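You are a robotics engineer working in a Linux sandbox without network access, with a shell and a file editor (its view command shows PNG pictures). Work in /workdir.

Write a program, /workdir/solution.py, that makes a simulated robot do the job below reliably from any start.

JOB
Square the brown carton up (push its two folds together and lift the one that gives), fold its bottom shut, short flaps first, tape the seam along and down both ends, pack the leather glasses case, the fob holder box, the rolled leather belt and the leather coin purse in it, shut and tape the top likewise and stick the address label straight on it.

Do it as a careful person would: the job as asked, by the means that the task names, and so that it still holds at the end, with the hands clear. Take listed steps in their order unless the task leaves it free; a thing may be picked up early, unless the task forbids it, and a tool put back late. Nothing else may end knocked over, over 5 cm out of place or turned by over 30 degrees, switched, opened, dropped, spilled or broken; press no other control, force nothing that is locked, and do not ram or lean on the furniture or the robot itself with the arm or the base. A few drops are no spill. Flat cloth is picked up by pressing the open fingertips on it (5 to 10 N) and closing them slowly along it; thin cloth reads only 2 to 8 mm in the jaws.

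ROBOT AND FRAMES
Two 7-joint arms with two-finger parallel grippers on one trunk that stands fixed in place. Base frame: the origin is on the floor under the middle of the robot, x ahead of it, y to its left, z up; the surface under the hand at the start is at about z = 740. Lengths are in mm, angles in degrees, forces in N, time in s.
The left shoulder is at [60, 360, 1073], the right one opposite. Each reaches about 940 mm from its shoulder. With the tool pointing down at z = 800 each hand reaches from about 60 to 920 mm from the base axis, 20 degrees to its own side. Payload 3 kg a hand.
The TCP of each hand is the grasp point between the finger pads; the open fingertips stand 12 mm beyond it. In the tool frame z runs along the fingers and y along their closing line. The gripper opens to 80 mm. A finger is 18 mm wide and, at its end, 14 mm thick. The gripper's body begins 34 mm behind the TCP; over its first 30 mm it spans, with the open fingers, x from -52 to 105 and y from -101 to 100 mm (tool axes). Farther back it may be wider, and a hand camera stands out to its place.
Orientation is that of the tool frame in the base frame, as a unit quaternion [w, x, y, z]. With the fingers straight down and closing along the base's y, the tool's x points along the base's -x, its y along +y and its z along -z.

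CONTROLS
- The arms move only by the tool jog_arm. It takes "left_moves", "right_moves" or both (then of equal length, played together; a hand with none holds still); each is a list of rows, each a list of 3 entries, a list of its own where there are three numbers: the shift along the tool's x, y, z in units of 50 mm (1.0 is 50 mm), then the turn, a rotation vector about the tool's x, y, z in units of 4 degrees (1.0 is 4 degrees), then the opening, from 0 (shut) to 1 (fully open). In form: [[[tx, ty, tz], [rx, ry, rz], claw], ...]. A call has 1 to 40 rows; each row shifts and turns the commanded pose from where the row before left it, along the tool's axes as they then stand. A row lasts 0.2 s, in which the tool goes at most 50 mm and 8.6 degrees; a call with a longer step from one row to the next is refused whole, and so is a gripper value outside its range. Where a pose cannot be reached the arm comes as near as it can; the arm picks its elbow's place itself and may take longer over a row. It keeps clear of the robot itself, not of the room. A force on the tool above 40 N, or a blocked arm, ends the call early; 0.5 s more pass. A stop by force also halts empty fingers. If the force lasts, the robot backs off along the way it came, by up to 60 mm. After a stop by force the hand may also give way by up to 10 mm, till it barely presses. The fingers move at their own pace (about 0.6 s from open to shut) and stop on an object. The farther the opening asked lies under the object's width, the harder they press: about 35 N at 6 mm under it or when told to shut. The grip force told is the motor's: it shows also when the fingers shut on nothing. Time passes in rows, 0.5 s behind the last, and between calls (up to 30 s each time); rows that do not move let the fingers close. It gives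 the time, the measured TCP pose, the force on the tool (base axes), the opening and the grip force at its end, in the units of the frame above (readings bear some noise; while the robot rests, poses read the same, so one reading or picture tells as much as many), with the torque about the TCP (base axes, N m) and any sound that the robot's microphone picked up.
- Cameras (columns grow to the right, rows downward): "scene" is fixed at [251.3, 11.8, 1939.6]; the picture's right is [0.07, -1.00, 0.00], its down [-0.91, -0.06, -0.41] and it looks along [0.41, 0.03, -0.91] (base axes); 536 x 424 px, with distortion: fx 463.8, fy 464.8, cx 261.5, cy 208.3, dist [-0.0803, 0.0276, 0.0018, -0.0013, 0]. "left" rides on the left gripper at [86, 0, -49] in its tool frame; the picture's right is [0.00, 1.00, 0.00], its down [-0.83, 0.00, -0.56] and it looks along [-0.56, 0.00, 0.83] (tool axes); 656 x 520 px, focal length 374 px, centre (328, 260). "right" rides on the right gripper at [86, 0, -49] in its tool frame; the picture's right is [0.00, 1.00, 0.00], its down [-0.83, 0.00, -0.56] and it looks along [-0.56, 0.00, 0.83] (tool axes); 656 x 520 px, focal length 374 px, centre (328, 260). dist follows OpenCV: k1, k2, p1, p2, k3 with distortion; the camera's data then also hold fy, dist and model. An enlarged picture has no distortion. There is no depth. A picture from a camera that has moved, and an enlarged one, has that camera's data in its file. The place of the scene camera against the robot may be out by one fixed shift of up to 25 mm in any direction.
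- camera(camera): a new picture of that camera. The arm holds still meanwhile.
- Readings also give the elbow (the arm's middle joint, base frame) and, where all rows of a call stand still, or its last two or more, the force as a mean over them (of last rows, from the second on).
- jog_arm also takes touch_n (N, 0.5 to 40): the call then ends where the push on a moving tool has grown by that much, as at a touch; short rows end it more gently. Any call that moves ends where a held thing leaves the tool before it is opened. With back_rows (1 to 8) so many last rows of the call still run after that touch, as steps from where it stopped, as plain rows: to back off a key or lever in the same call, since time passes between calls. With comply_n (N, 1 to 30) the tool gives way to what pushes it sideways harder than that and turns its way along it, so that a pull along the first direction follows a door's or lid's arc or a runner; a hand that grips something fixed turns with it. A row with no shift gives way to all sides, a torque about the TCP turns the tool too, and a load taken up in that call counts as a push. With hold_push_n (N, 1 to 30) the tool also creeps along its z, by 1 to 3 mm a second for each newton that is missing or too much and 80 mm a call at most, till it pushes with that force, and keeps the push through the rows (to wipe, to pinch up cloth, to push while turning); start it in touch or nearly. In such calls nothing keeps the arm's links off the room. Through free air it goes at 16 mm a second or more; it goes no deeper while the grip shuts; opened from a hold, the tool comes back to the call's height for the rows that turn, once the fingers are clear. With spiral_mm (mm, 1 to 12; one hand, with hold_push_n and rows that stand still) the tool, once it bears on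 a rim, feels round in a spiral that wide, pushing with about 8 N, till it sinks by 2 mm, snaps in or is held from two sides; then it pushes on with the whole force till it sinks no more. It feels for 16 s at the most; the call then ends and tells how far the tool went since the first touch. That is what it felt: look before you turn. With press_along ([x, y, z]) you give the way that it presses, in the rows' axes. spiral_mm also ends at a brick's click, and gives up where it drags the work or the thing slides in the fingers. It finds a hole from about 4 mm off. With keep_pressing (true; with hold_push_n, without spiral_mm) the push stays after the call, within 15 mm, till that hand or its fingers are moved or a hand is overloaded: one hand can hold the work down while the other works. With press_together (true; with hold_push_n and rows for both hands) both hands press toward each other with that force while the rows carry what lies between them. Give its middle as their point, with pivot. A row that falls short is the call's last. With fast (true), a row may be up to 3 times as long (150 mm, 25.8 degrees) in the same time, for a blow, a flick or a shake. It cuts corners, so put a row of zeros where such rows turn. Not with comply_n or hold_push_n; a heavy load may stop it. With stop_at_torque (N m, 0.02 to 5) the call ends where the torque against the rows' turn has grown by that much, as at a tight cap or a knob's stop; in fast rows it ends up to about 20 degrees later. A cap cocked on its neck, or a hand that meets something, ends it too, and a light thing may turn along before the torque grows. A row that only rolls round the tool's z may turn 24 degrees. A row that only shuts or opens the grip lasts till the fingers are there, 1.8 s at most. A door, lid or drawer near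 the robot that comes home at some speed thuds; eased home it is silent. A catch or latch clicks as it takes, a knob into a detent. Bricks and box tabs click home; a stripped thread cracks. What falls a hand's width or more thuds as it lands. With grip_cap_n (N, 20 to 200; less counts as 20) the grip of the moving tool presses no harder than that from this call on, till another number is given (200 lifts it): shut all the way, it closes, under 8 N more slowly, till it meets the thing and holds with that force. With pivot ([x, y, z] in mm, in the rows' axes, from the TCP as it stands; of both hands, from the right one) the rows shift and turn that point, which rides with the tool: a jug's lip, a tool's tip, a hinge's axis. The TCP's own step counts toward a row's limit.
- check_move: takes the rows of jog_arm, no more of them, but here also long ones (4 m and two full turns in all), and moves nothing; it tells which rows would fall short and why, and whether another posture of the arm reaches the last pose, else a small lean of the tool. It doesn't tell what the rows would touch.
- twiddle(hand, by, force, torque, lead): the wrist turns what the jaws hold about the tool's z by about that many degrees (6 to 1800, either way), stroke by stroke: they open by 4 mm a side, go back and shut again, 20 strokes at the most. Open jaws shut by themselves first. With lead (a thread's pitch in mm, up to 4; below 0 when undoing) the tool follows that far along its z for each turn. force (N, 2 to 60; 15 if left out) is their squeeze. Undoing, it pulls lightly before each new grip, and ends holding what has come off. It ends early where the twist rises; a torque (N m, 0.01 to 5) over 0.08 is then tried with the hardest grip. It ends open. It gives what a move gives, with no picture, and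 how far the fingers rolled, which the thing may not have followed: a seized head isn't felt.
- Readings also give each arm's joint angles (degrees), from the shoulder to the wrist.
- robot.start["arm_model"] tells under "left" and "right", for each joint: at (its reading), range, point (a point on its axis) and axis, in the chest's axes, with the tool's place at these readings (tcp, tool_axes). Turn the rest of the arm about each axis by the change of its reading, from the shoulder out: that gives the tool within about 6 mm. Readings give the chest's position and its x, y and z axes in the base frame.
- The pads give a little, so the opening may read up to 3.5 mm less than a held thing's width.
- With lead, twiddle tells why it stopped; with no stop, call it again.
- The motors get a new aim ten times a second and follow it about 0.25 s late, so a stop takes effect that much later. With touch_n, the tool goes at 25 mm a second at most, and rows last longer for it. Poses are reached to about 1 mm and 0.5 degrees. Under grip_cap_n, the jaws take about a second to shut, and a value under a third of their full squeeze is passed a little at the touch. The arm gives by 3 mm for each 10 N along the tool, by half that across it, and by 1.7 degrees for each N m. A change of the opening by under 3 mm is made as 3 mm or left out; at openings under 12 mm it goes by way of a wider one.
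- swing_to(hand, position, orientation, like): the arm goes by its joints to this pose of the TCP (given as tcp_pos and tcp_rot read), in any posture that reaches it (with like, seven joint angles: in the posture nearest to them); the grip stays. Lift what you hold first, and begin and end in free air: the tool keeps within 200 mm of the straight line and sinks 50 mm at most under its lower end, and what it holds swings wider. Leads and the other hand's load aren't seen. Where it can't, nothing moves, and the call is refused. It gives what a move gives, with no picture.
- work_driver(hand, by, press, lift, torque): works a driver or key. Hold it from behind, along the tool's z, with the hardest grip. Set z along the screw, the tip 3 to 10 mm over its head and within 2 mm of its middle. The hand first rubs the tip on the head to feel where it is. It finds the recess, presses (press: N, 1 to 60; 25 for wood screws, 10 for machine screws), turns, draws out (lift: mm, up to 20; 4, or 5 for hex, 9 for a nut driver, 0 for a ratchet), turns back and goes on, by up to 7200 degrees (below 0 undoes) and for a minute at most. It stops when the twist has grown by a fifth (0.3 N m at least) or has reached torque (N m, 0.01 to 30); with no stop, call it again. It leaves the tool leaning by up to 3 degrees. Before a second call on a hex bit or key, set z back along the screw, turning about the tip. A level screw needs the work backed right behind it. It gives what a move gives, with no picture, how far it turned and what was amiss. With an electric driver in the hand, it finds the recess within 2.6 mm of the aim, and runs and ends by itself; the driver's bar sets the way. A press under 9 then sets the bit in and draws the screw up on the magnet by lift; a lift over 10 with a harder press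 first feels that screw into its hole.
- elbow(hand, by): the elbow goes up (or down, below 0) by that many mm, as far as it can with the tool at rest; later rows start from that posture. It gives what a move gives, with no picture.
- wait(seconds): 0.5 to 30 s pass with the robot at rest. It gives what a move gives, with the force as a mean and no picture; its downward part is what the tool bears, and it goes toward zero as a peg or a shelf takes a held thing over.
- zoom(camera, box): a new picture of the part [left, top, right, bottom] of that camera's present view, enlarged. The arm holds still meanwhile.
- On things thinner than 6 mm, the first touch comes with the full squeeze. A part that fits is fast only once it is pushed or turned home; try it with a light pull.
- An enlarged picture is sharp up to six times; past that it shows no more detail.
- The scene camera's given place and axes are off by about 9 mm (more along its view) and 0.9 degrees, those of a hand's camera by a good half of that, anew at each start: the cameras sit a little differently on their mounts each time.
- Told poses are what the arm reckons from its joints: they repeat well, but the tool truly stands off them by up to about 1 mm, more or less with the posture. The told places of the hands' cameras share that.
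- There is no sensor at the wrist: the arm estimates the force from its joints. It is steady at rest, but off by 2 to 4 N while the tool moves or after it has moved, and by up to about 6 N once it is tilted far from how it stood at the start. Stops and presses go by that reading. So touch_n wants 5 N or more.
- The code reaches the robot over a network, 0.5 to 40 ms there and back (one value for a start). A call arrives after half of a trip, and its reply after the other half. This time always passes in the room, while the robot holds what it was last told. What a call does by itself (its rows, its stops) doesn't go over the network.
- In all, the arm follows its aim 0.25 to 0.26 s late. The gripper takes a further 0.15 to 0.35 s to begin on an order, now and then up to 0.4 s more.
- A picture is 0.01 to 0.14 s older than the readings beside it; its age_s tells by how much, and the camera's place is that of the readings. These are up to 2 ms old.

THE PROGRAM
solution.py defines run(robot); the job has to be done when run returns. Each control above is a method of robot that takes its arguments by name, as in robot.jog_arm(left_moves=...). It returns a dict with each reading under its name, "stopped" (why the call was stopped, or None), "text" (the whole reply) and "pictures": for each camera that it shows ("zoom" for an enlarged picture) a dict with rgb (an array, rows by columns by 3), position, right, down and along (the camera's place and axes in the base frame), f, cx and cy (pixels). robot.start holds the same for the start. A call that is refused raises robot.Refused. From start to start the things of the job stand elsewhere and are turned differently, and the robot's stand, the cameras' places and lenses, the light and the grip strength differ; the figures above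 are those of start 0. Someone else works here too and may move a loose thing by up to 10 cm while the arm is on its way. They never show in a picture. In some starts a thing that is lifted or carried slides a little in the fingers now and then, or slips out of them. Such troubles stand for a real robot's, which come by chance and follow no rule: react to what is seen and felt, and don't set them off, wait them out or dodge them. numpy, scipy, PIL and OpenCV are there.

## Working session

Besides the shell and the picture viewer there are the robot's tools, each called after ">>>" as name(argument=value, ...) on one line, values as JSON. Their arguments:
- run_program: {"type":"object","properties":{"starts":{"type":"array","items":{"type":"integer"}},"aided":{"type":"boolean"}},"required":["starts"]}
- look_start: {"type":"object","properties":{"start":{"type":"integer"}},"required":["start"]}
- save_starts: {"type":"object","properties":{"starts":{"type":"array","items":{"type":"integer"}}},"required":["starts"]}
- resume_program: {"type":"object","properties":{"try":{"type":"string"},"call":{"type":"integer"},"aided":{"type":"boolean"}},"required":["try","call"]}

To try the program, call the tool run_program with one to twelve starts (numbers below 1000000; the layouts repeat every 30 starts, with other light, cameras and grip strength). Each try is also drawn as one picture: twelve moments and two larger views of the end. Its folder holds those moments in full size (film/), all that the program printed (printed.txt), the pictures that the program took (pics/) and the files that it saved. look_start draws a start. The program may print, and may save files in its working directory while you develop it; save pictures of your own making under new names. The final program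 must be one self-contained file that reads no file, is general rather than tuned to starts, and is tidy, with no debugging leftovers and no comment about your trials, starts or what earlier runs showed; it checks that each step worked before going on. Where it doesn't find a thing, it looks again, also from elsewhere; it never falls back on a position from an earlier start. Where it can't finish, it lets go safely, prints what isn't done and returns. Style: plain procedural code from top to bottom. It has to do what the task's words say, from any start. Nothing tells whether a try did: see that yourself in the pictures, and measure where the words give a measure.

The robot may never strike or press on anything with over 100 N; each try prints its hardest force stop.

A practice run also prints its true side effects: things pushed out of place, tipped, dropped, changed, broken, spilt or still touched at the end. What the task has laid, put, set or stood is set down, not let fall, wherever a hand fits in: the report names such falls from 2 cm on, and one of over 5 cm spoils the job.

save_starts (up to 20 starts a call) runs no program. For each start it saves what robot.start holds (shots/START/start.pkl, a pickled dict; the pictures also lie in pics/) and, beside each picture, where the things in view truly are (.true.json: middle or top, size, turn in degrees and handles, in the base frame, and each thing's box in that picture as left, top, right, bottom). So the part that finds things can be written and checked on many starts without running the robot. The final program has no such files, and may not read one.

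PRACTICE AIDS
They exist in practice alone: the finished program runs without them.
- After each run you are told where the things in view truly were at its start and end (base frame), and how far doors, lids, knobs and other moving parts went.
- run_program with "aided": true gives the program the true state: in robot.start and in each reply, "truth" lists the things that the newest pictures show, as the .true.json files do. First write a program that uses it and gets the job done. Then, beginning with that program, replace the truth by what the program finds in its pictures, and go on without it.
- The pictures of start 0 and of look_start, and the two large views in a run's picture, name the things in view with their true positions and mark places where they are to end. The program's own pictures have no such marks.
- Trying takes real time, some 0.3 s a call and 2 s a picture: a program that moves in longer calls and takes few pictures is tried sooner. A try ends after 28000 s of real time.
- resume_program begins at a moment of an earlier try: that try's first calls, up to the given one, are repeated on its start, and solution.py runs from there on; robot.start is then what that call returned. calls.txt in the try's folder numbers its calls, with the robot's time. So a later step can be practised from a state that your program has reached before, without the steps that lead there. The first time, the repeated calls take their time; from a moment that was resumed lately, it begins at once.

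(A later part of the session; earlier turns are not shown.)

View /workdir/tmp/m.png

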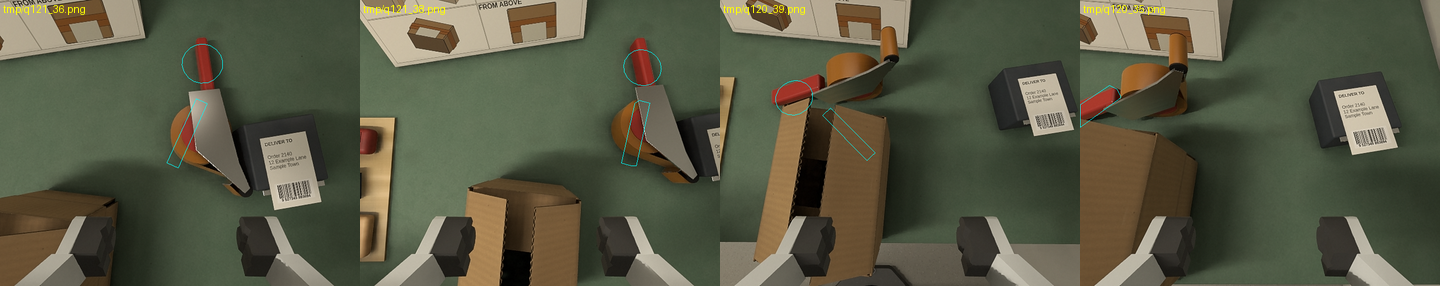

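```bash
cd /workdir; wc -l src/*.py; cat dev/mk.sh; cat dev/x4.py; cat src/hook.py; diff -r tmp/src_v3 src | head -400
```

```text
  295 src/1_base.py
  102 src/2_cameras.py
  113 src/3_shapes.py
  146 src/4_vision.py
  237 src/5_erect.py
  197 src/6a_flaps.py
  265 src/6b_tape.py
  116 src/7_pack.py
   92 src/8_label.py
   56 src/9_job.py
  196 src/hook.py
 1815 total
#!/bin/bash
# dev build: src parts + hook + experiment -> solution.py
cd /workdir; cat src/[0-9]*.py src/hook.py "$@" > solution.py; python3 -m py_compile solution.py
def main():
    _run(bot.robot); peek('4end',rad=150)


# ================================================================ development hooks (never in the final build)
import pickle, os, time, sys
from PIL import Image
np.set_printoptions(precision=1, suppress=True, linewidth=170)
D = SimpleNamespace(n=0, truth={}, fresh={}, seen=[], log=None, verbose=False, t0=0)
def log(*a):
    print(*a, file=D.log); D.log.flush()
def note(r):
    if r.get('truth') is not None and r.get('pictures'):
        D.seen = []
        for t in r['truth']:
            n = t['name'].replace('brown carton ', ''); D.truth[n] = D.fresh[n] = t; D.seen.append(n)
_command, _move, _take, _swing = command, move, take, swing
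def command(name, **kw):
    D.n += 1
    try: r = _command(name, **kw)
    except Failed as e:
        log('  !', D.n, caller(), str(e)[:200]); raise
    note(r)
    odd = [l[:170] for l in r['text'].split('\n') if 'heard' in l or 'reach' in l or 'stopped' in l]
    odd = [l.replace('the force on the tool changed by as much as was asked', 'touch') for l in odd if l.replace('rip', '').strip('heard: ,') or D.verbose]
    if r.get('right_elbow') is not None and r['right_elbow'][1] < -455: log('  ! elbow', D.n, r['right_elbow'])
    if odd and name != 'check_move': log('  !', D.n, odd)
    return r
def caller():
    f = sys._getframe(2)
    while f.f_code.co_name in ('go', 'hears', 'grip', 'move', 'ready', 'close_on', 'back_off', 'take', 'swing', 'split') or f.f_code.co_name.startswith('<'): f = f.f_back
    return '%s:%d' % (f.f_code.co_name, f.f_lineno)
def margin(h):
    q = np.array(bot.reading[h + '_joint angles']); lo = np.array([-164, -99, -164, 6, -164, -33, -209]); hi = np.array([164, 99, 164, 174, 164, 179, 119])
    return np.minimum(q - lo, hi - q).min()
def hands(left, right): return {h: p if isinstance(p, list) else [p] for h, p in ((LEFT, left), (RIGHT, right)) if p is not None}
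def move(left=None, right=None, **pace):
    who = caller(); paths = hands(left, right)
    try: done = _move(left, right, **pace)
    except Failed:
        log('  FAIL', who, *[np.round(bot.reading[h + '_joint angles']).astype(int) for h in paths], *[pose(h)[0] for h in paths], 'F', *[force(h) for h in paths]); raise
    for h in paths:
        e = pose(h)[0] - bot.aim[h][0]; m = margin(h)
        if D.verbose or np.linalg.norm(e) > 2.5 or m < 4 or not done:
            log('%d %s %s (%.0f %.0f %.0f) e(%.0f %.0f %.0f) F(%.0f %.0f %.0f) o%.0f' % (D.n, who, h[0], *pose(h)[0], *e, *force(h), opening(h)), np.round(bot.reading[h + '_joint angles']).astype(int) if m < 8 else '')
    return done
def take(camera):
    p = _take(camera)
    pickle.dump(dict(pic=vars(p), who=caller(), truth={n: D.truth[n] for n in D.seen}, fix=bot.fix, reading={k: v for k, v in bot.reading.items() if k not in ('pictures', 'truth', 'arm_model')}), open('p_%03d.pkl' % D.n, 'wb'))
    return p
def joints(): log('  q', *[np.round(bot.reading[h + '_joint angles']).astype(int) for h in SIDE])
def state(tag=''):
    o = []
    for n in D.seen:
        t = D.truth[n]
        if 'now' in t and abs(t['now']) > 1.5 and (n not in ('left wall', 'right wall') or 'back wall' not in D.seen): o.append('%s=%d' % (''.join(w[0] for w in n.split()), t['now']))
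        elif n == 'brown carton': o.append('@%d,%d,%d y%s t%s' % (*t['centre'], t.get('yaw'), t.get('tilt')))
    log('  ##', D.n, tag, ' '.join(sorted(o)))
def peek(name, c=(680, 0, 800), rad=260):
    if not hasattr(D, 'scene'): D.scene = (bot.robot.start.get('pictures') or {}).get('scene') or command('camera', camera='scene')['pictures']['scene']
    q = D.scene; d = vec(*c) - q['position']; u = vec(q['cx'], q['cy']) + q['f'] * vec(d @ q['right'], d @ q['down']) / (d @ q['along']); k = min(211, rad * q['f'] / np.linalg.norm(d)) * vec(1.26, 1)
    u = np.clip(u, k, vec(536, 424) - k); r = command('zoom', camera='scene', box=[int(e) for e in (*(u - k), *(u + k))])
    Image.fromarray(np.uint8(next(iter(r['pictures'].values()))['rgb'])).save('s_%s.png' % name); state(name)
def snap(h, name): Image.fromarray(take(h).rgb).save('s_%s.png' % name)
def keep():
    for f in 'state.pkl', 'state_%03d.pkl' % D.n: pickle.dump(dict(fix=bot.fix, green=bot.green, at={t.name: t.at for t in THINGS}, home=GUN.home, carton=vars(CARTON)), open(f, 'wb'))
def restore(run, n=None):
    import glob
    d = pickle.load(open(glob.glob('/workdir/runs/' + (run if isinstance(run, str) else '%03d_*' % run))[0] + ('/state_%03d.pkl' % n if n else '/state.pkl'), 'rb')); bot.fix, bot.green = d['fix'], d['green']
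    for t in THINGS: t.at = d['at'][t.name]
    GUN.home = d.get('home'); vars(CARTON).update(d.get('carton', {}))
THINGS = BOARD, GUN, LABEL, CASE, FOB_BOX, BELT, PURSE
TN = {'order board': 'order board', 'tape gun': 'red tape gun', 'address label': 'address label', 'glasses case': 'leather glasses case', 'fob holder box': 'fob holder box', 'belt': 'rolled leather belt', 'coin purse': 'leather coin purse'}
_locate, _find_lying, _find_standing, _agreement = locate, find_lying, find_standing, agreement
def agreement(*a):
    D.q = _agreement(*a); D.qs.append(D.q); return D.q
D.qs = []
def locate(item, *a, **k):
    at, q = _locate(item, *a, **k); t = D.truth.get(TN[item.name])
    log('  see', D.n, item.name, at, 'q%.1f' % q, *(['err', vec(*(at[:2] - t['centre'][:2]), wrap(at[2] - t['yaw'] - (90 if item in (BOARD, LABEL) else 0), item.period) * (item is not BELT))] if t else []))
    return at, q
def find_lying():
    D.qs = []; v = _find_lying(); t = D.truth.get('brown carton'); keep()
    log('  see', D.n, 'lying', v, 'q%.1f' % max(D.qs))
    return v
def find_standing(*a):
    D.fresh = {}; _find_standing(*a); v = CARTON.at; t = D.fresh; keep(); o = []
    for a, b in (('brown carton', 'back wall'), ('left wall', 'right wall')):
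        if a in t and b in t: o = ['err', v[:2] - (vec(*t[a]['centre']) + t[b]['centre'])[:2] / 2]
    if 'brown carton' in t: o += ['yaw %.1f' % wrap(v[2] - t['brown carton']['yaw'], 180)]
    if 'back wall' in t: o += ['ang %.0f' % (180 - t['back wall']['now'])]
    log('  see', D.n, 'standing', np.round(v).astype(int), 'q%.1f' % D.q, *o, *['%s=%d' % (''.join(w[0] for w in n.split()[:2]), t[n]['now']) for n in sorted(t) if 'flap' in n and abs(t[n]['now']) > 2])
_print = print
def print(*a, **k):
    _print(*a, **k)
    if not k and D.log:
        log('RETRY' if a[0].startswith('While') else 'END', D.n, a[0][:150])
        if a[0].startswith('While') and D.truth: peek('retry%d' % D.n, rad=400)
_held_hub, _taped, _persist, _run = held_hub, taped, persist, run
def held_hub():
    h = _held_hub()
    if sys._getframe(1).f_code.co_name == 'gun_slid': log('  slip', D.n, (h != D.hub).sum())
    D.hub = h; return h
def taped(depth):
    def prof(frame, event, arg):
        if event == 'return' and frame.f_code is _taped.__code__: D.found = frame.f_locals.get('found', [0])
    sys.setprofile(prof)
    try: ok = _taped(depth)
    finally: sys.setprofile(None)
    log('  taped', D.n, ok, np.round(100 * vec(*D.found)).astype(int))
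    import glob
    middle, seam, left = carton_axes(); tag = 'T' if CARTON.level == UPRIGHT else 'B'
    for f, e, name in zip(sorted(glob.glob('p_*.pkl'))[-2:], (1, -1), ('far', 'near')):
        rectify(SimpleNamespace(**pickle.load(open(f, 'rb'))['pic']), middle + (CARTON.level + LID) * Z + e * 103.5 * seam, e * left, -Z, name + tag, k=2)
    return ok
def persist(name, *a):
    ok = _persist(name, *a); keep(); log('STAGE', D.n, name, ok); return ok
def dev_begin(robot):
    D.log = open('log.txt', 'w'); D.t0 = time.time()
    bot.robot, bot.reading = robot, robot.start; note(robot.start)
    for h in SIDE:
        bot.aim[h] = pose(h); bot.claw[h] = 0 if robot.start[h + '_gripper_force'] > 5 else min(1, opening(h) / 80); bot.held[h] = None
    bot.fix = {c: np.zeros(6) for c in SIDE}
def steps(first, last=99):
    for st in STEPS[first:last]:
        if not persist(*st): return False
    return True
def run(robot):
    dev_begin(robot)
    try: main()
    except Failed as e:
        log('FAILED', e); peek('fail', rad=400)
    log('real s %.0f robot s %.0f calls %d' % (time.time() - D.t0, bot.reading['t'], D.n))
_move1 = move
def stepwise(on=True):
    """split every move into one call per waypoint, with a log line and truth for each"""
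    global move
    def split(left=None, right=None, **pace):
        paths = hands(left, right)
        for k in range(max(map(len, paths.values()))):
            if not _move1(**{h: p[min(k, len(p) - 1)] for h, p in paths.items()}, **pace): return False
            if on == 2: command('camera', camera='scene'); state()
        return True
    move = split if on else _move1; D.verbose = bool(on)
def dry(fn, *a, **k):
    """run a step without moving: collect its waypoints and give them to check_move"""
    global move, take, swing
    saved = move, take, swing, dict(bot.aim), dict(bot.claw); seq = {h: [] for h in SIDE}; who = []
    def rec(left=None, right=None, **pace):
        paths = hands(left, right); n = max(map(len, paths.values()))
        for i in sorted({*range(0, n, max(1, n // 3)), n - 1}):
            for h in SIDE:
                if h in paths: bot.aim[h] = paths[h][min(i, len(paths[h]) - 1)][:2]
                seq[h].append(bot.aim[h])
            who.append(caller())
    move = rec; take = lambda h: None; swing = lambda h, g, j: rec(**{h: g})
    try: fn(*a, **k)
    finally: move, take, swing, bot.aim, bot.claw = saved
    rows, _ = plan_rows({h: s[:40] for h, s in seq.items()}, 1e4, 1e4)
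    r = command('check_move', **{h + '_moves': rows[h] for h in SIDE})
    return r['text'], who
from scipy.optimize import nnls
def gjk(a, b):
    if np.linalg.norm(a.mean(0) - b.mean(0)) > 330: return 200.
    d = (a[:, None] - b[None]).reshape(-1, 3); w, _ = nnls(np.vstack([d.T, 3e3 * np.ones(len(d))]), vec(0, 0, 0, 3e3), maxiter=2000)
    return np.linalg.norm(w @ d / w.sum())
def fine_hand(p, R, claw):
    o = {'slab': np.vstack([block(38, 200, -36, -34), block(52, 204, -85, -60), block(62, 120, -104, -100)]), 'box': block(24, 30, -82, -46, -41), 'cam': block(30, 26, -81, -47, 90), 'arm': block(60, 26, -100, -80, 55), 'wrist': drum(46, -260, -104)[::1]}
    for s in 1, -1: o['f%d' % s] = np.vstack([block(18, 14, 10, 12, 0, s * (claw * 40 + 7)), block(21, 26, -34, -20, 0, s * (claw * 40 + 13))])
    return {k: v @ R.T + p for k, v in o.items()}
def clearance(L, R_):
    a, b = fine_hand(*L), fine_hand(*R_)
    if getattr(D, 'gun', 0):
        for k, v in dict(roll=drum(56, -29, 29, *HUB[:2]), handle=HANDLE, head=block(120, 50, -29, 29, 95, -40)).items(): b[k] = (v - GUN_GRIP[0]) @ GUN_GRIP[1] @ R_[1].T + R_[0]
    return min((gjk(u, v), i, j) for i, u in a.items() for j, v in b.items())
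def offline(fn, *a, **k):
    """run a step on paper: least hand-to-hand clearance of each move"""
    global move, take, swing
    saved = move, take, swing, dict(bot.aim), dict(bot.claw)
    def rec(left=None, right=None, **pace):
        paths = hands(left, right); best = (999,)
        for i in range(max(map(len, paths.values()))):
            old = dict(bot.aim)
            for h in paths:
                g = paths[h][min(i, len(paths[h]) - 1)]; bot.aim[h] = g[:2]; bot.claw[h] = g[2] if len(g) > 2 else bot.claw[h]
            for f in (.25, .5, .75, 1):
                st = [(old[h][0] + f * (bot.aim[h][0] - old[h][0]), old[h][1] @ turn(turn_between(old[h][1], bot.aim[h][1]), f), bot.claw[h]) for h in SIDE]
                best = min(best, (*clearance(*st), i + f))
        if best[0] < 40: print('%s gap %.0f L.%s R.%s at %.2f' % (caller(), *best))
        return True
    move = rec; take = lambda h: None; swing = lambda h, g, j: rec(**{h: g})
    try: fn(*a, **k)
    finally: move, take, swing, bot.aim, bot.claw = saved
def rectify(p, origin, u, v, name, size=(160, 130), k=3):
    g = origin + np.stack(np.meshgrid(np.arange(-size[0] / 2, size[0] / 2, 1 / k), np.arange(-15, size[1] - 15, 1 / k)), -1) @ np.array([u, v])
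    im = cv2.remap(p.rgb, np.float32(project(p, g)), None, cv2.INTER_CUBIC)
    for d in range(0, size[1] - 15, 10): cv2.line(im, (0, (d + 15) * k), (30 if d % 50 else 70, (d + 15) * k), (0, 255, 255), 1)
    Image.fromarray(im).save('s_%s.png' % name)
diff -r tmp/src_v3/1_base.py src/1_base.py
250a251,270
> def turn_to(hand, goal):
>     """Take a hand to a pose with the fingers about down, turning it the way that its wrist allows."""
>     (place, rotation), side = bot.aim[hand], SIDE[hand]
>     yaws = [wrap(bearing(-axes[:, 0]) + side * 80) - side * 80 for axes in (rotation, goal[1])]
>     go(hand, [((place + goal[0]) / 2, down(np.mean(yaws))), goal], rest=1)
> 
> 
> def nudge(hand, item, start, end):
>     """Press the shut fingertips on top of a thing and draw it along; the hand leans toward its own side."""
>     side, top = SIDE[hand], item.level + item.height
> 
>     def tip(place, height):
>         return (*by_tip(vec(*place[:2], height), turn(X, -14 * side) @ down(-90 * side), x=9), 0)
> 
>     turn_to(hand, tip(start + 25 * side * Y, top + 130))
>     go(hand, tip(start, top + 30), step=25)
>     go(hand, tip(start, top - 4), step=3, touch_n=15)
>     go(hand, [tip(end, top - 4), tip(end, top + 130)], step=10)
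> 
> 
diff -r tmp/src_v3/3_shapes.py src/3_shapes.py
77c77,81
< GUN = thing('tape gun', 'red', [drum(36.7, 28, 29, *HUB[:2]), HANDLE], GUN_LEVEL, 22, 24, period=360)
---
> GUN = thing('tape gun', 'red', [drum(36.7, 28, 29, *HUB[:2]), HANDLE], GUN_LEVEL, 22, 24, 29, period=360)
> GUN_PARTS = [drum(55, -25, 25, *HUB[:2]), HANDLE, drum(12, -25, 25, *ROLLER[:2])]
> GUN_ON_BACK = thing('tape gun', 'red or orange', [part @ turn(X, 180) for part in GUN_PARTS], GUN_LEVEL, 15, 24, 29, 360)
> GUN_ON_EDGE = thing('tape gun', 'red or orange', [part @ turn(X, 90) @ turn(Y, 20) for part in GUN_PARTS],
>                     TABLE + 49, 10, 56, 61, 360)
99a104,111
> 
> 
> def meets(goal, at, length, width, top):
>     """Whether a hand's body at a pose would be within a block that stands at a place and yaw."""
>     body = [(x, y, z) for x in (-21, 21) for y in range(-100, 101, 20) for z in (-34, -50, -100)]
>     body += [(x, 0, z) for x in (-52, 105) for z in (-46, -100)] + [(-50, 0, -180)]
>     points = (goal[0] + body @ goal[1].T - vec(*at[:2], 0)) @ turn(Z, at[2])
>     return (abs(points) < (length / 2, width / 2, top)).all(1).any()
diff -r tmp/src_v3/4_vision.py src/4_vision.py
32a33,34
>     elif colour == 'red or orange':
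>         score = (red - 0.7) / 0.12
131c133
<     """Set the cameras right, and find the order board and the tape gun."""
---
>     """Set the cameras right, and find the order board, the tape gun and the label."""
133c135,136
<     for item, hand, place in (BOARD, LEFT, vec(730, 340, TABLE)), (GUN, RIGHT, vec(730, -290, TABLE)):
---
>     for item, hand, place in ((BOARD, LEFT, vec(730, 340, TABLE)), (GUN, RIGHT, vec(730, -290, TABLE)),
>                               (LABEL, RIGHT, vec(770, -440, LABEL_TOP))):
diff -r tmp/src_v3/6b_tape.py src/6b_tape.py
4a5,7
> GUN_PLACES = 500, 1000, -480, 60
> GUN_CLEARING = vec(700, -245, 0)    # where the hand has room between the carton and the label
> TAIL = 138                          # from the gun's middle to where its handle's end is gripped
34c37,39
<     place, rotation = on_gun(vec(*GUN.at[:2], 0), 260)
---
>     """Look for the gun at its place, and then wherever it may have fallen. Gives the shape in which it is seen."""
>     looks = [(vec(*place), turn(Y, -ahead) @ GUN_GRIP[1], 0.7) for *place, ahead in
>              ((565, -260, 1025, 0), (770, -230, 1060, 15), (750, -60, 1090, 15), (530, -200, 1090, 0))]
37,41c42,51
<     swing(RIGHT, (place, rotation), GUN_POSTURE)
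<     for aside in vec(0, 0, 0), vec(-40, 90, 60), vec(60, -60, 60):
<         go(RIGHT, (place + aside, rotation, 0.7), rest=1)
<         if see(GUN, [take(RIGHT)], around(GUN.at, 220)):
<             return
---
>     swing(RIGHT, looks[0], GUN_POSTURE)
>     for look in looks:
>         go(RIGHT, look, rest=1)
>         pictures, carton = [take(RIGHT)], standing(CARTON.level, *CARTON.at)
>         fits = [(*locate(lie, pictures, GUN_PLACES, carton), lie) for lie in (GUN, GUN_ON_BACK, GUN_ON_EDGE)]
>         at, quality, lie = max(fits, key=lambda fit: fit[1])
>         pixels = project(pictures[0], np.vstack(shape_at(lie, *at))) - pictures[0].centre
>         if quality > 1.1 and (abs(pixels) < pictures[0].centre).all():
>             lie.at = at
>             return lie
44a55,129
> def hand_fits(goal):
>     """Whether the right hand at a pose is well within reach, and clear of the carton and the label."""
>     return not (goal[0][0] > 830 or meets(goal, CARTON.at, LONG + 40, WIDE + 40, CLEAR)
>                 or meets(goal, LABEL.at, 120, 82, LABEL_TOP + 4))
> 
> 
> def on_tail(lie):
>     """The hand's pose, fingers down, on the end of the lying gun's handle."""
>     place = vec(*lie.at[:2], GUN_LEVEL) + turn(Z, lie.at[2]) @ vec(-TAIL, -18 if lie is GUN else 18, 0)
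>     return place, down(wrap(lie.at[2] - 90, 180) + 90)
> 
> 
> def lay_gun_right(lie):
>     """Lift the gun by its handle's end till it hangs, and lay it down at its place with the right side up."""
>     place, rotation = on_tail(lie)
>     ahead, face = heading(lie.at[2]), 1 if lie is GUN else -1
>     goal, upright = on_tail(SimpleNamespace(at=GUN.home))[0], turn(Z, GUN.home[2] - bearing(face * ahead)) @ rotation
>     length = TAIL + ROLLER[0]
> 
>     def raised(start, way, axes, slope, lean, lift=0):
>         """The gun slopes from the hand to its roller, which stays where it lies flat."""
>         return (start + length * (1 - cos(slope)) * way + (length * sin(slope) + lift) * Z,
>                 turn(np.cross(Z, way), lean) @ axes)
> 
>     turn_to(RIGHT, (place + 240 * Z, rotation, 0.7))
>     go(RIGHT, (place + 50 * Z, rotation), step=25)
>     if not go(RIGHT, (place, rotation), step=6, touch_n=15):
>         raise Failed('the hand met something on its way to the tape gun')
>     close_on(RIGHT, GUN, grip_cap_n=20)
>     go(RIGHT, [raised(place, ahead, rotation, slope, 0) for slope in (15, 30, 45, 60)]
>        + [raised(place, ahead, rotation, 60, 0, 110)], step=15)
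>     way = heading(GUN.home[2])
>     goal = goal - 36 * heading(GUN.home[2] + 90)
>     turn_to(RIGHT, raised(goal, way, upright, 65, 0, 100))
>     go(RIGHT, [raised(goal, way, upright, 65, -45, 100), raised(goal, way, upright, 65, -45, 40)], step=15, sweep=4)
>     go(RIGHT, [raised(goal, way, upright, slope, -0.7 * slope) for slope in (60, 45, 30, 15, 0)], step=10)
>     grip(RIGHT, 0.7, grip_cap_n=200)
>     go(RIGHT, shifted(RIGHT, 150 * Z), step=25)
> 
> 
> def tip_gun_over(hub):
>     """Take the gun that stands on its edge by the roll, and tip it onto its side near its place."""
>     yaw = wrap(GUN_ON_EDGE.at[2] - 90, 180) + 90
>     place, tipped = hub + 36 * Z, down(yaw - GUN_ON_EDGE.at[2])
>     goal = vec(GUN.home[0] + HUB[0], -215, TABLE + 84), turn(X, 45) @ tipped
>     turn_to(RIGHT, (place + 140 * Z, down(yaw), 1))
>     if not go(RIGHT, (place, down(yaw)), step=6, touch_n=15):
>         raise Failed('the hand met something on its way to the tape gun')
>     close_on(RIGHT, GUN_ON_EDGE)
>     go(RIGHT, [shifted(RIGHT, 60 * Z), (vec(760, min(place[1], -150), 1100), down(yaw))], step=20)
>     turn_to(RIGHT, (goal[0] + 280 * Z, tipped))
>     go(RIGHT, (goal[0] + 90 * Z, goal[1]), step=20, sweep=4)
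>     go(RIGHT, goal, step=5, touch_n=10)
>     grip(RIGHT, 1)
>     bot.held[RIGHT] = GUN
>     go(RIGHT, [shifted(RIGHT, -50 * goal[1][:, 2]), (goal[0] + 180 * Z - 40 * Y, tipped)], step=10)
> 
> 
> def ready_gun():
>     """Find the gun, and see to it that it lies flat, the right way round and with room for the hand."""
>     for _ in range(7):
>         lie = find_gun()
>         straight = lie is GUN and abs(GUN.at[2]) < 30
>         hub = shape_at(lie, *lie.at)[0].mean(0)
>         if lie is GUN_ON_EDGE:
>             tip_gun_over(hub)
>         elif not hand_fits(on_gun(GUN.at) if straight else on_tail(lie)):
>             nudge(RIGHT, lie, hub, hub + (GUN_CLEARING - lie.at) / 2)
>         elif straight:
>             return
>         else:
>             lay_gun_right(lie)
>     raise Failed('the tape gun could not be brought to hand')
> 
> 
67c152
<         find_gun()
---
>         ready_gun()
89a175
>     steep = np.interp(bot.reading['right_gripper_force'], [22, 27], [62, 53])     # a weak grip needs a short lever
129c215
<                ((10, 8, 43), (24, 4, 46), (20, -6, 50), (8, -7, 53), (-2, -9, 53), (-5, -16, 53))],
---
>                ((10, 8, 43), (24, 4, 46), (20, -6, steep - 3), (8, -7, steep), (-2, -9, steep), (-5, -16, steep))],
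132c218
<     go(RIGHT, roller(-wall + 5, sag - 46, 53), step=3, rest=1)
---
>     go(RIGHT, roller(-wall + 5, sag - 46, steep), step=3, rest=1)
173c259
<         find_gun()
---
>         ready_gun()
diff -r tmp/src_v3/7_pack.py src/7_pack.py
16,22d15
< def turn_to(goal):
<     """Take the left hand to a pose, turning it the way that its wrist allows."""
<     place, rotation = bot.aim[LEFT]
<     yaws = [wrap(bearing(-axes[:, 0]) + 80) - 80 for axes in (rotation, goal[1])]
<     go(LEFT, [((place + goal[0]) / 2, down(np.mean(yaws))), goal], rest=1)
< 
< 
41c34
<         turn_to((*look_pose(vec(*target), yaw, max(distance, 270)), 1))
---
>         turn_to(LEFT, (*look_pose(vec(*target), yaw, max(distance, 270)), 1))
47,65d39
< def hemmed_in(item):
<     """Whether the hand would meet the carton or its spread flap on its way down to an item."""
<     (middle, seam, left), (place, rotation) = carton_axes(), over_item(item, 0)
<     corners = [(x, y, 0) for x in (-25, 25) for y in (-100, 100)] + [(-52, 0, 0), (105, 0, 0)]
<     outline = place - middle + corners @ rotation.T
<     return item.level < ON_FLAP and ((abs(outline @ seam) < LONG / 2 + 5) & (outline @ left < WIDE / 2 + 60)).any()
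< 
< 
< def nudge(item, start, end, up):
<     """Draw the shut fingertips from one place to another, so high above an item's top, the hand clear of the carton."""
<     def tip(place, lift):
<         return (*by_tip(vec(*place[:2], item.level + item.height + lift), turn(X, -14) @ down(-90), x=9), 0)
< 
<     turn_to(tip(start + 25 * Y, 130))
<     go(LEFT, tip(start, 30), step=25)
<     go(LEFT, tip(start, up), step=3, touch_n=15)
<     go(LEFT, [tip(end, up), tip(end, 60)], step=10)
< 
< 
71,72c45
<             across = heading(wrap(seen.at[2] + 135, 180) - 45)
<             nudge(seen, seen.at - 45 * across, seen.at + 15 * across, -12)
---
>             nudge(LEFT, seen, seen.at, seen.at + 50 * heading(wrap(seen.at[2] + 135, 180) - 45))
74,75c47,48
<         if hemmed_in(item):
<             nudge(item, item.at, CLEARING, -4)
---
>         if item.level < ON_FLAP and meets(over_item(item, 0), CARTON.at, LONG + 14, WIDE + 124, CLEAR):
>             nudge(LEFT, item, item.at, CLEARING)
78c51
<         turn_to(over_item(item, height))
---
>         turn_to(LEFT, over_item(item, height))
98c71
<     turn_to((vec(*CLEARING, CARRY), down()))
---
>     turn_to(LEFT, (vec(*CLEARING, CARRY), down()))
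126c99
<         turn_to(at(CARRY + 50))
---
>         turn_to(LEFT, at(CARRY + 50))
134c107
<     turn_to((vec(*CLEARING, CARRY), at(CARRY)[1]))
---
>     turn_to(LEFT, (vec(*CLEARING, CARRY), at(CARRY)[1]))
```

```bash
cd /workdir; cat src/1_base.py src/2_cameras.py src/3_shapes.py
```

```text
"""Erects a flat carton, packs it, tapes it shut and labels it.

Lengths are in mm and angles in degrees, all in the base frame. A pose is a pair
(position, rotation matrix); a waypoint may add the gripper's opening as a third entry.
"""
from contextlib import suppress
from itertools import combinations, cycle
from types import SimpleNamespace

import cv2
import numpy as np
from scipy.optimize import least_squares, minimize
from scipy.spatial.transform import Rotation

LEFT, RIGHT = 'left', 'right'
SIDE = {LEFT: 1, RIGHT: -1}
X, Y, Z = np.eye(3)
TABLE = 740.0
CLEAR = 1060.0              # hands at this height pass over everything
REACH = 745.0               # from a shoulder, at that height
TIP = 12.0                  # fingertips beyond the TCP

bot = SimpleNamespace(robot=None, reading=None, aim={}, claw={}, held={}, fix={}, green={}, heard='')


class Failed(Exception):
    """A step did not work."""


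# ---------------------------------------------------------------- geometry

def vec(*values):
    return np.array(values, float)


def unit(v):
    return v / np.linalg.norm(v, axis=-1, keepdims=True)


def sin(angle):
    return np.sin(np.radians(angle))


def cos(angle):
    return np.cos(np.radians(angle))


def wrap(angle, period=360):
    return (angle + period / 2) % period - period / 2


def heading(angle):
    return vec(cos(angle), sin(angle), 0)


def bearing(v):
    return np.degrees(np.arctan2(v[1], v[0]))


def turn(axis, angle):
    return Rotation.from_rotvec(axis * angle, degrees=True).as_matrix()


def turn_between(a, b):
    """Rotation vector from orientation a to b, in a's axes."""
    return Rotation.from_matrix(a.T @ b).as_rotvec(degrees=True)


def tool(along, closing):
    """Orientation with the fingers pointing along one way and closing along another."""
    z = unit(along)
    y = unit(closing - z * (closing @ z))
    return np.column_stack([np.cross(y, z), y, z])


def down(yaw=0):
    """Fingers straight down, the hand camera looking toward the heading yaw."""
    return tool(-Z, heading(yaw + 90))


def by_tip(point, rotation, x=0, y=0):
    """Pose that brings the point (x, y) of the fingertips' plane to a place."""
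    return point - rotation @ vec(x, y, TIP), rotation


# ---------------------------------------------------------------- motion

def command(name, **arguments):
    try:
        reply = getattr(bot.robot, name)(**arguments)
    except bot.robot.Refused as refusal:
        raise Failed(f'{name} was refused: {refusal}')
    if 'left_tcp_pos' in reply:
        bot.reading = reply
    bot.heard += ''.join(line for line in reply['text'].splitlines() if 'heard' in line)
    return reply


def pose(hand):
    w, x, y, z = bot.reading[hand + '_tcp_rot']
    return vec(*bot.reading[hand + '_tcp_pos']), Rotation.from_quat([x, y, z, w]).as_matrix()


def force(hand):
    return vec(*bot.reading[hand + '_wrist_force'])


def opening(hand):
    return bot.reading[hand + '_opening']


def lag(hand):
    """How far something holds a hand off its aim; the arm gives by a millimetre for 2 to 3 N."""
    return pose(hand)[0] - bot.aim[hand][0]


def plan_rows(paths, step, sweep):
    """Rows that take each hand through its waypoints in step, and where each hand ends."""
    now = {hand: (*bot.aim[hand], bot.claw[hand]) for hand in paths}
    rows = {hand: [] for hand in paths}
    for k in range(max(map(len, paths.values()))):
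        legs = {}
        for hand, path in paths.items():
            place, rotation, claw = now[hand]
            goal = path[min(k, len(path) - 1)]
            now[hand] = goal[0], goal[1], goal[2] if len(goal) > 2 else claw
            legs[hand] = goal[0] - place, rotation, turn_between(rotation, goal[1])
        count = int(np.ceil(max(max(np.linalg.norm(way) / step, np.linalg.norm(spin) / sweep, 0.5)
                                for way, _, spin in legs.values())))
        for hand, (way, rotation, spin) in legs.items():
            for i in range(count):
                axes = rotation @ turn(spin, i / count)
                rows[hand].append([list(axes.T @ way / count / 50), list(spin / count / 4),
                                   float(now[hand][2])])
    return rows, now


def move(left=None, right=None, step=45, sweep=8, rest=0, **options):
    """Take the hands through a waypoint, or a list of them, at step mm and sweep degrees a row.

    Gives False where a touch that was asked for (touch_n) ended the way early."""
    paths = {hand: path if isinstance(path, list) else [path]
             for hand, path in ((LEFT, left), (RIGHT, right)) if path is not None}
    rows, ends = plan_rows(paths, step, sweep)
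    for hand in paths:
        rows[hand] += [[[0, 0, 0], [0, 0, 0], float(ends[hand][2])]] * rest
        bot.claw[hand] = ends[hand][2]
    for first in range(0, max(map(len, rows.values())), 40):
        reply = command('jog_arm', **{hand + '_moves': rows[hand][first:first + 40] for hand in paths}, **options)
        if reply['stopped'] or 'out of reach' in reply['text']:
            for hand in paths:
                bot.aim[hand] = pose(hand)
            if 'as much as was asked' in (reply['stopped'] or ''):
                return False
            raise Failed(reply['stopped'] or 'a pose was out of reach')
    for hand in paths:
        bot.aim[hand] = ends[hand][:2]
    return True


def in_step(moments):
    """Each hand's list of waypoints from a series of moments that name both hands."""
    moments = list(moments)
    return {hand: [moment[hand] for moment in moments] for hand in moments[0]}


def go(hand, path, **pace):
    return move(**{hand: path}, **pace)


def hears(sound, hand, path, **pace):
    """Move a hand, and tell whether a sound came with it."""
    bot.heard = ''
    go(hand, path, **pace)
    return sound in bot.heard


def shifted(hand, way):
    return bot.aim[hand][0] + way, bot.aim[hand][1]


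def back_off(hand, way):
    """Leave a touch, and take up the hand's aim from where it then rests."""
    go(hand, shifted(hand, way), step=15, rest=1)
    bot.aim[hand] = pose(hand)


def grip(hand, claw, **options):
    go(hand, (*bot.aim[hand], claw), rest=2, **options)


def holds(hand):
    """Whether a hand still has the thing that it took."""
    item = bot.held[hand]
    return item is not None and bot.claw[hand] == 0 and 0.5 * item.width - 1 < opening(hand) < item.width + 8


def close_on(hand, item, **options):
    """Shut a hand on a thing, and feel that it is between the fingers."""
    grip(hand, 0, **options)
    bot.held[hand] = item
    if not holds(hand):
        bot.held[hand] = None
        grip(hand, 1)
        raise Failed(f'the {item.name} was missed')
    if item.home is None:
        item.home = item.at


def pinches_card(hand):
    return 1 < opening(hand) < 8


def swings(hand, goal, joints):
    """Go through free air to a pose, in the posture nearest to some joint angles. Tells whether a way was found."""
    x, y, z, w = Rotation.from_matrix(goal[1]).as_quat().tolist()
    try:
        reply = command('swing_to', hand=hand, position=goal[0].tolist(), orientation=[w, x, y, z],
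                        like=[float(angle) for angle in joints])
    except Failed:
        return False
    bot.aim[hand] = pose(hand) if reply['stopped'] else goal[:2]
    if reply['stopped']:
        raise Failed(reply['stopped'])
    return True


def ready(hand, yaw=0):
    """Swing a hand to its own side, fingers down, in the plain elbow-up posture."""
    side = SIDE[hand]
    goal, joints = (vec(480, side * 420, 1050), down(yaw)), [0, -10, 0, 135, 0, 55, side * yaw]
    for shift in 0 * Z, 50 * Z, 80 * X:
        if swings(hand, goal, joints):
            return
        place, rotation = bot.aim[hand]
        with suppress(Failed):
            go(hand, (place + shift, tool(-Z, np.cross(-Z, rotation[:, 0]) + rotation[:, 1])))
    raise Failed('the arm found no way back to its side')


def swing(hand, goal, joints):
    """Swing a hand to a pose, if need be by way of its own side."""
    for yaw in 0, SIDE[hand] * joints[6], None:
        if swings(hand, goal, joints):
            return
        if yaw is not None:
            ready(hand, yaw)
    raise Failed('the arm found no way to a pose')


def turn_to(hand, goal):
    """Take a hand to a pose with the fingers about down, turning it the way that its wrist allows."""
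    (place, rotation), side = bot.aim[hand], SIDE[hand]
    yaws = [wrap(bearing(-axes[:, 0]) + side * 80) - side * 80 for axes in (rotation, goal[1])]
    go(hand, [((place + goal[0]) / 2, down(np.mean(yaws))), goal], rest=1)


def nudge(hand, item, start, end):
    """Press the shut fingertips on top of a thing and draw it along; the hand leans toward its own side."""
    side, top = SIDE[hand], item.level + item.height

    def tip(place, height):
        return (*by_tip(vec(*place[:2], height), turn(X, -14 * side) @ down(-90 * side), x=9), 0)

    turn_to(hand, tip(start + 25 * side * Y, top + 130))
    go(hand, tip(start, top + 30), step=25)
    go(hand, tip(start, top - 4), step=3, touch_n=15)
    go(hand, [tip(end, top - 4), tip(end, top + 130)], step=10)


def way_out(hand, height=CLEAR):
    """Waypoints up to a height and over to the hand's own side, where it opens unless it holds something."""
    (x, y, z), rotation = bot.aim[hand]
    z, side = max(z, height), SIDE[hand]
    x = min(x, 60 + np.sqrt(max(REACH ** 2 - (y - side * 360) ** 2, 400 ** 2)))
    return [(vec(x, y, z), rotation), (vec(min(x, 660), side * max(side * y, 240), z), rotation, 1 - holds(hand))]


def withdraw():
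    move(way_out(LEFT), way_out(RIGHT))


def retreat():
    """Let go of any flap, and draw the hands out of the work one by one, wherever they are in it."""
    for hand in filter(pinches_card, SIDE):
        grip(hand, 0.3)
    for hand in SIDE:
        place, rotation = bot.aim[hand]
        with suppress(Failed):
            if place[2] < 1100:
                back_off(hand, 40 * (Z if holds(hand) else -rotation[:, 2]))
        with suppress(Failed):
            go(hand, way_out(hand, CLEAR + 90 * holds(hand)), step=30)


# ---------------------------------------------------------------- cameras

def corrected(picture, fix):
    """The picture with its camera's place and axes set right by a shift and a turn in its mount."""
    mount = picture.mount
    return SimpleNamespace(**{**vars(picture), 'place': picture.told_place + mount @ fix[:3],
                              'axes': turn(mount @ fix[3:], 1) @ picture.told_axes})


def take(hand):
    """A picture of a hand's camera; it knows which of its parts the hands hide."""
    data = command('camera', camera=hand)['pictures'][hand]
    picture = SimpleNamespace(
        camera=hand, rgb=np.asarray(data['rgb'], np.uint8), f=data['f'], centre=vec(data['cx'], data['cy']),
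        told_place=vec(*data['position']), mount=pose(hand)[1],
        told_axes=np.column_stack([unit(vec(*data[axis])) for axis in ('right', 'down', 'along')]),
        hands=[solid for other in SIDE for solid in hand_shape(other)[3 if other == hand else 0:]])
    return corrected(picture, bot.fix[hand])


def look_pose(target, yaw, distance, lean=0):
    """Pose from which a hand camera, facing the heading yaw, has a point well clear of the fingers."""
    rotation = turn(heading(yaw - 90), lean) @ down(yaw)
    return target - rotation @ (vec(86, 0, -49) + distance * vec(-0.46, 0, 0.89)), rotation


def project(picture, points):
    seen = (points - picture.place) @ picture.axes
    return picture.centre + picture.f * seen[..., :2] / np.maximum(seen[..., 2:], 1)


def rays(picture, pixels):
    flat = (pixels - picture.centre) / picture.f
    return unit(np.concatenate([flat, np.ones_like(flat[..., :1])], -1) @ picture.axes.T)


def features(picture):
    grey = cv2.cvtColor(picture.rgb, cv2.COLOR_RGB2GRAY)
    grey = cv2.normalize(cv2.GaussianBlur(grey, (0, 0), 0.7), None, 0, 255, cv2.NORM_MINMAX)
    points, marks = cv2.SIFT_create(1500, contrastThreshold=0.015, enable_precise_upscale=True
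                                    ).detectAndCompute(grey, None)
    return np.array([point.pt for point in points]), marks


def ray_gaps(a, b, pixels_a, pixels_b):
    """How far the rays of matched pixels miss each other (in pixels), and where they come closest."""
    u, v, base = rays(a, pixels_a), rays(b, pixels_b), b.place - a.place
    normal = np.cross(u, v)
    size = np.linalg.norm(normal, axis=1) + 1e-9
    range_a = np.sum(np.cross(base, v) * normal, 1) / size ** 2
    range_b = np.sum(np.cross(base, u) * normal, 1) / size ** 2
    gaps = normal @ base / size / np.hypot(range_a / a.f, range_b / b.f)
    return gaps, a.place + u * range_a[:, None]


def fit_cameras(pictures):
    """Find the hand cameras' mounting errors, so that the rays of features seen twice meet."""
    found, pairs = [features(picture) for picture in pictures], []
    for i, j in combinations(range(len(pictures)), 2):
        if np.linalg.norm(pictures[i].place - pictures[j].place) < 60:
            continue
        matches = [best for best, second in cv2.BFMatcher().knnMatch(found[i][1], found[j][1], k=2)
                   if best.distance < 0.75 * second.distance]
        if len(matches) < 5:
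            continue
        a, b = found[i][0][[m.queryIdx for m in matches]], found[j][0][[m.trainIdx for m in matches]]
        gaps, points = ray_gaps(pictures[i], pictures[j], a, b)
        keep = (abs(gaps) < 35) & (abs(points - vec(800, 0, 850)) < vec(400, 650, 220)).all(1)
        if keep.sum() >= 5:
            pairs.append((i, j, a[keep], b[keep]))
    spread = np.repeat([5, 0.5, 5, 0.5], 3)

    def misses(fixes):
        fix = dict(zip(SIDE, fixes.reshape(2, 6)))
        views = [corrected(picture, fix[picture.camera]) for picture in pictures]
        return np.concatenate([ray_gaps(views[i], views[j], a, b)[0] for i, j, a, b in pairs]
                              + [0.5 * fixes / spread])

    fixes = np.zeros(12)
    for scale in (10, 3, 1):
        fixes = least_squares(misses, fixes, loss='cauchy', f_scale=scale, x_scale=spread, max_nfev=25).x
    bot.fix = dict(zip(SIDE, fixes.reshape(2, 6)))
    return np.sum(abs(misses(fixes)) < 1)


def calibrate_cameras():
    """Look at the table's things from several sides with each hand."""
    pictures = []
    for hand, side in SIDE.items():
        ready(hand)
    for hand, side in SIDE.items():
        for x, y, z, yaw, lean in ((660, 370, 980, 0, 0), (700, 370, 1000, 0, -25), (720, 420, 980, -75, 0),
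                                   (720, 120, 1000, -20, 10), (700, 60, 1020, 10, -15), (720, 260, 980, 65, 0)):
            rotation = turn(heading(side * yaw - 90), lean) @ down(side * yaw)
            go(hand, (vec(x, side * y, z), rotation), rest=1)
            pictures.append(take(hand))
        ready(hand)
    if fit_cameras(pictures) < 100:
        raise Failed('the cameras could not be matched to each other')
    return [corrected(picture, bot.fix[picture.camera]) for picture in pictures]


# ---------------------------------------------------------------- shapes
# A shape is a list of convex solids, each given by its corners.

LONG, WIDE, FLAP, CARD = 200.0, 140.0, 70.0, 3.5    # the carton's walls, flaps and thickness
LONG_HINGE, SHORT_HINGE = 48.0, 44.0                # the flaps' hinges from the walls' middle
UPRIGHT, BOTTOM_UP = TABLE + 50, TABLE + 119        # the height of the walls' middle
LID = 50.0                                          # a shut end's face above it
CORNERS = np.array([[i, j, k] for i in (-1, 1) for j in (-1, 1) for k in (0, 1)], float)


def block(length, width, low, high, x=0, y=0):
    return CORNERS * vec(length / 2, width / 2, high - low) + vec(x, y, low)


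def drum(radius, low, high, x=0, y=0):
    return np.array([heading(angle) * radius + vec(x, y, z) for angle in range(0, 360, 20) for z in (low, high)])


def placed(shape, x, y, yaw):
    rotation = turn(Z, yaw).T
    return [solid @ rotation + vec(x, y, 0) for solid in shape]


def tube(angle, upper, lower):
    """The carton about its middle, axis up and long walls along x, its walls meeting at an angle.

    upper and lower are each end's flaps (right, far, left, near), in degrees folded inward."""
    across = heading(angle)
    sides = [(-across * WIDE / 2, X, LONG), (X * LONG / 2, across, WIDE),
             (across * WIDE / 2, -X, LONG), (-X * LONG / 2, -across, WIDE)]
    shape = []
    for k, (middle, along, size) in enumerate(sides):
        out, hinge = vec(along[1], -along[0], 0), SHORT_HINGE if k % 2 else LONG_HINGE
        shape.append(middle - hinge * Z + CORNERS @ [along * size / 2, out * CARD / 2, 2 * hinge * Z]
                     + out * CARD / 2)
        for way, fold in (Z, upper[k]), (-Z, lower[k]):
            reach, face = way * cos(fold) - out * sin(fold), out * cos(fold) + way * sin(fold)
            shape.append(middle + way * hinge + face * CARD / 2
                         + CORNERS @ [along * (size / 2 - 2), face * CARD / 2, reach * FLAP])
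    return shape


def standing(level, x, y, yaw, angle, *flaps):
    """The carton on end: bottom up on its open top flaps, or upright on its shut bottom."""
    shape = tube(angle, flaps, [0 if level == BOTTOM_UP else 90] * 4)
    return placed([solid + level * Z for solid in shape], x, y, yaw)


def lying(x, y, yaw, angle):
    """The carton on the long wall with its middle at (x, y), axis toward yaw, opened to the right."""
    axes = np.array([-Y, Z, -X])
    middle = heading(angle) * WIDE / 2 @ axes + (TABLE + CARD) * Z
    return placed([solid @ axes + middle for solid in tube(angle, [0] * 4, [0] * 4)], x, y, yaw)


def rounded(length, width, height, radius):
    bulges = [radius * (heading(a) * cos(b) + Z * sin(b)) for a in (0, 45, 90) for b in (0, 45, 90)]
    halves = [vec(length, width, height) / 2 - radius + bulge for bulge in bulges]
    return [np.vstack([block(2 * x, 2 * y, height / 2 - z, height / 2 + z) for x, y, z in halves])]


BOARD_TOP = TABLE + 6
LABEL_TOP = TABLE + 75
HUB = vec(35.3, 9.1, 29)        # the gun's hub and roller, from its middle
ROLLER = vec(142, -51, 0)
GUN_LEVEL = TABLE + 29


def thing(name, colour, shape, level, top, width=0, height=0, period=180, least=1.0):
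    """A thing's shape stands on its level and is widest at top above it; least is the agreement that finds it."""
    return SimpleNamespace(name=name, colour=colour, shape=shape, level=level, top=top, width=width, height=height,
                           period=period, least=least, at=None, home=None)


HANDLE = np.vstack([block(130, 22.3, -9, 9, -87.3, -17.3), block(124, 14.3, -14, 14, -87.3, -17.3)])
BOARD = thing('order board', 'not green', [block(290, 200, 0, 6)], TABLE, 6)
GUN = thing('tape gun', 'red', [drum(36.7, 28, 29, *HUB[:2]), HANDLE], GUN_LEVEL, 22, 24, 29, period=360)
GUN_PARTS = [drum(55, -25, 25, *HUB[:2]), HANDLE, drum(12, -25, 25, *ROLLER[:2])]
GUN_ON_BACK = thing('tape gun', 'red or orange', [part @ turn(X, 180) for part in GUN_PARTS], GUN_LEVEL, 15, 24, 29, 360)
GUN_ON_EDGE = thing('tape gun', 'red or orange', [part @ turn(X, 90) @ turn(Y, 20) for part in GUN_PARTS],
                    TABLE + 49, 10, 56, 61, 360)
LABEL = thing('address label', 'white', [block(114, 76, 0, 0)], LABEL_TOP, 0)
CASE = thing('glasses case', 'red', rounded(146, 53, 29, 14), BOARD_TOP, 24, 52, 30, least=0.7)
FOB_BOX = thing('fob holder box', 'blue', [block(84, 51, 0, 24), block(88, 55, 24, 34)], BOARD_TOP, 26, 55, 34)
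BOX_ON_SIDE = thing('fob holder box', 'blue', [block(88, 34, 0, 55)], BOARD_TOP - 3, 45, 34, 55)
BELT = thing('belt', 'dark brown', [drum(27.5, 23, 28)], BOARD_TOP, 27, 58, 28, period=10, least=0.7)
PURSE = thing('coin purse', 'tan', rounded(78, 55, 22, 10), BOARD_TOP, 16, 54, 22, least=0.7)
CARTON = SimpleNamespace(level=BOTTOM_UP, at=None)      # at: x, y, yaw, wall angle and the four upper flaps


def shape_at(item, x, y, yaw):
    return placed([solid + item.level * Z for solid in item.shape], x, y, yaw)


def hand_shape(hand):
    """A hand with its fingers and wrist, a little oversize, where it is now."""
    place, rotation = pose(hand)
    half = opening(hand) / 2
    parts = [block(70, 215, -110, -30), block(50, 40, -90, -40, 88), drum(55, -260, -100)]
    for side in 1, -1:
        parts += [np.vstack([block(24, 20, 0, 15, 0, side * (half + 7)),
                             block(28, 32, -34, -15, 0, side * (half + 15))])]
    return [solid @ rotation.T + place for solid in parts]


def meets(goal, at, length, width, top):
    """Whether a hand's body at a pose would be within a block that stands at a place and yaw."""
    body = [(x, y, z) for x in (-21, 21) for y in range(-100, 101, 20) for z in (-34, -50, -100)]
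    body += [(x, 0, z) for x in (-52, 105) for z in (-46, -100)] + [(-50, 0, -180)]
    points = (goal[0] + body @ goal[1].T - vec(*at[:2], 0)) @ turn(Z, at[2])
    return (abs(points) < (length / 2, width / 2, top)).all(1).any()
```

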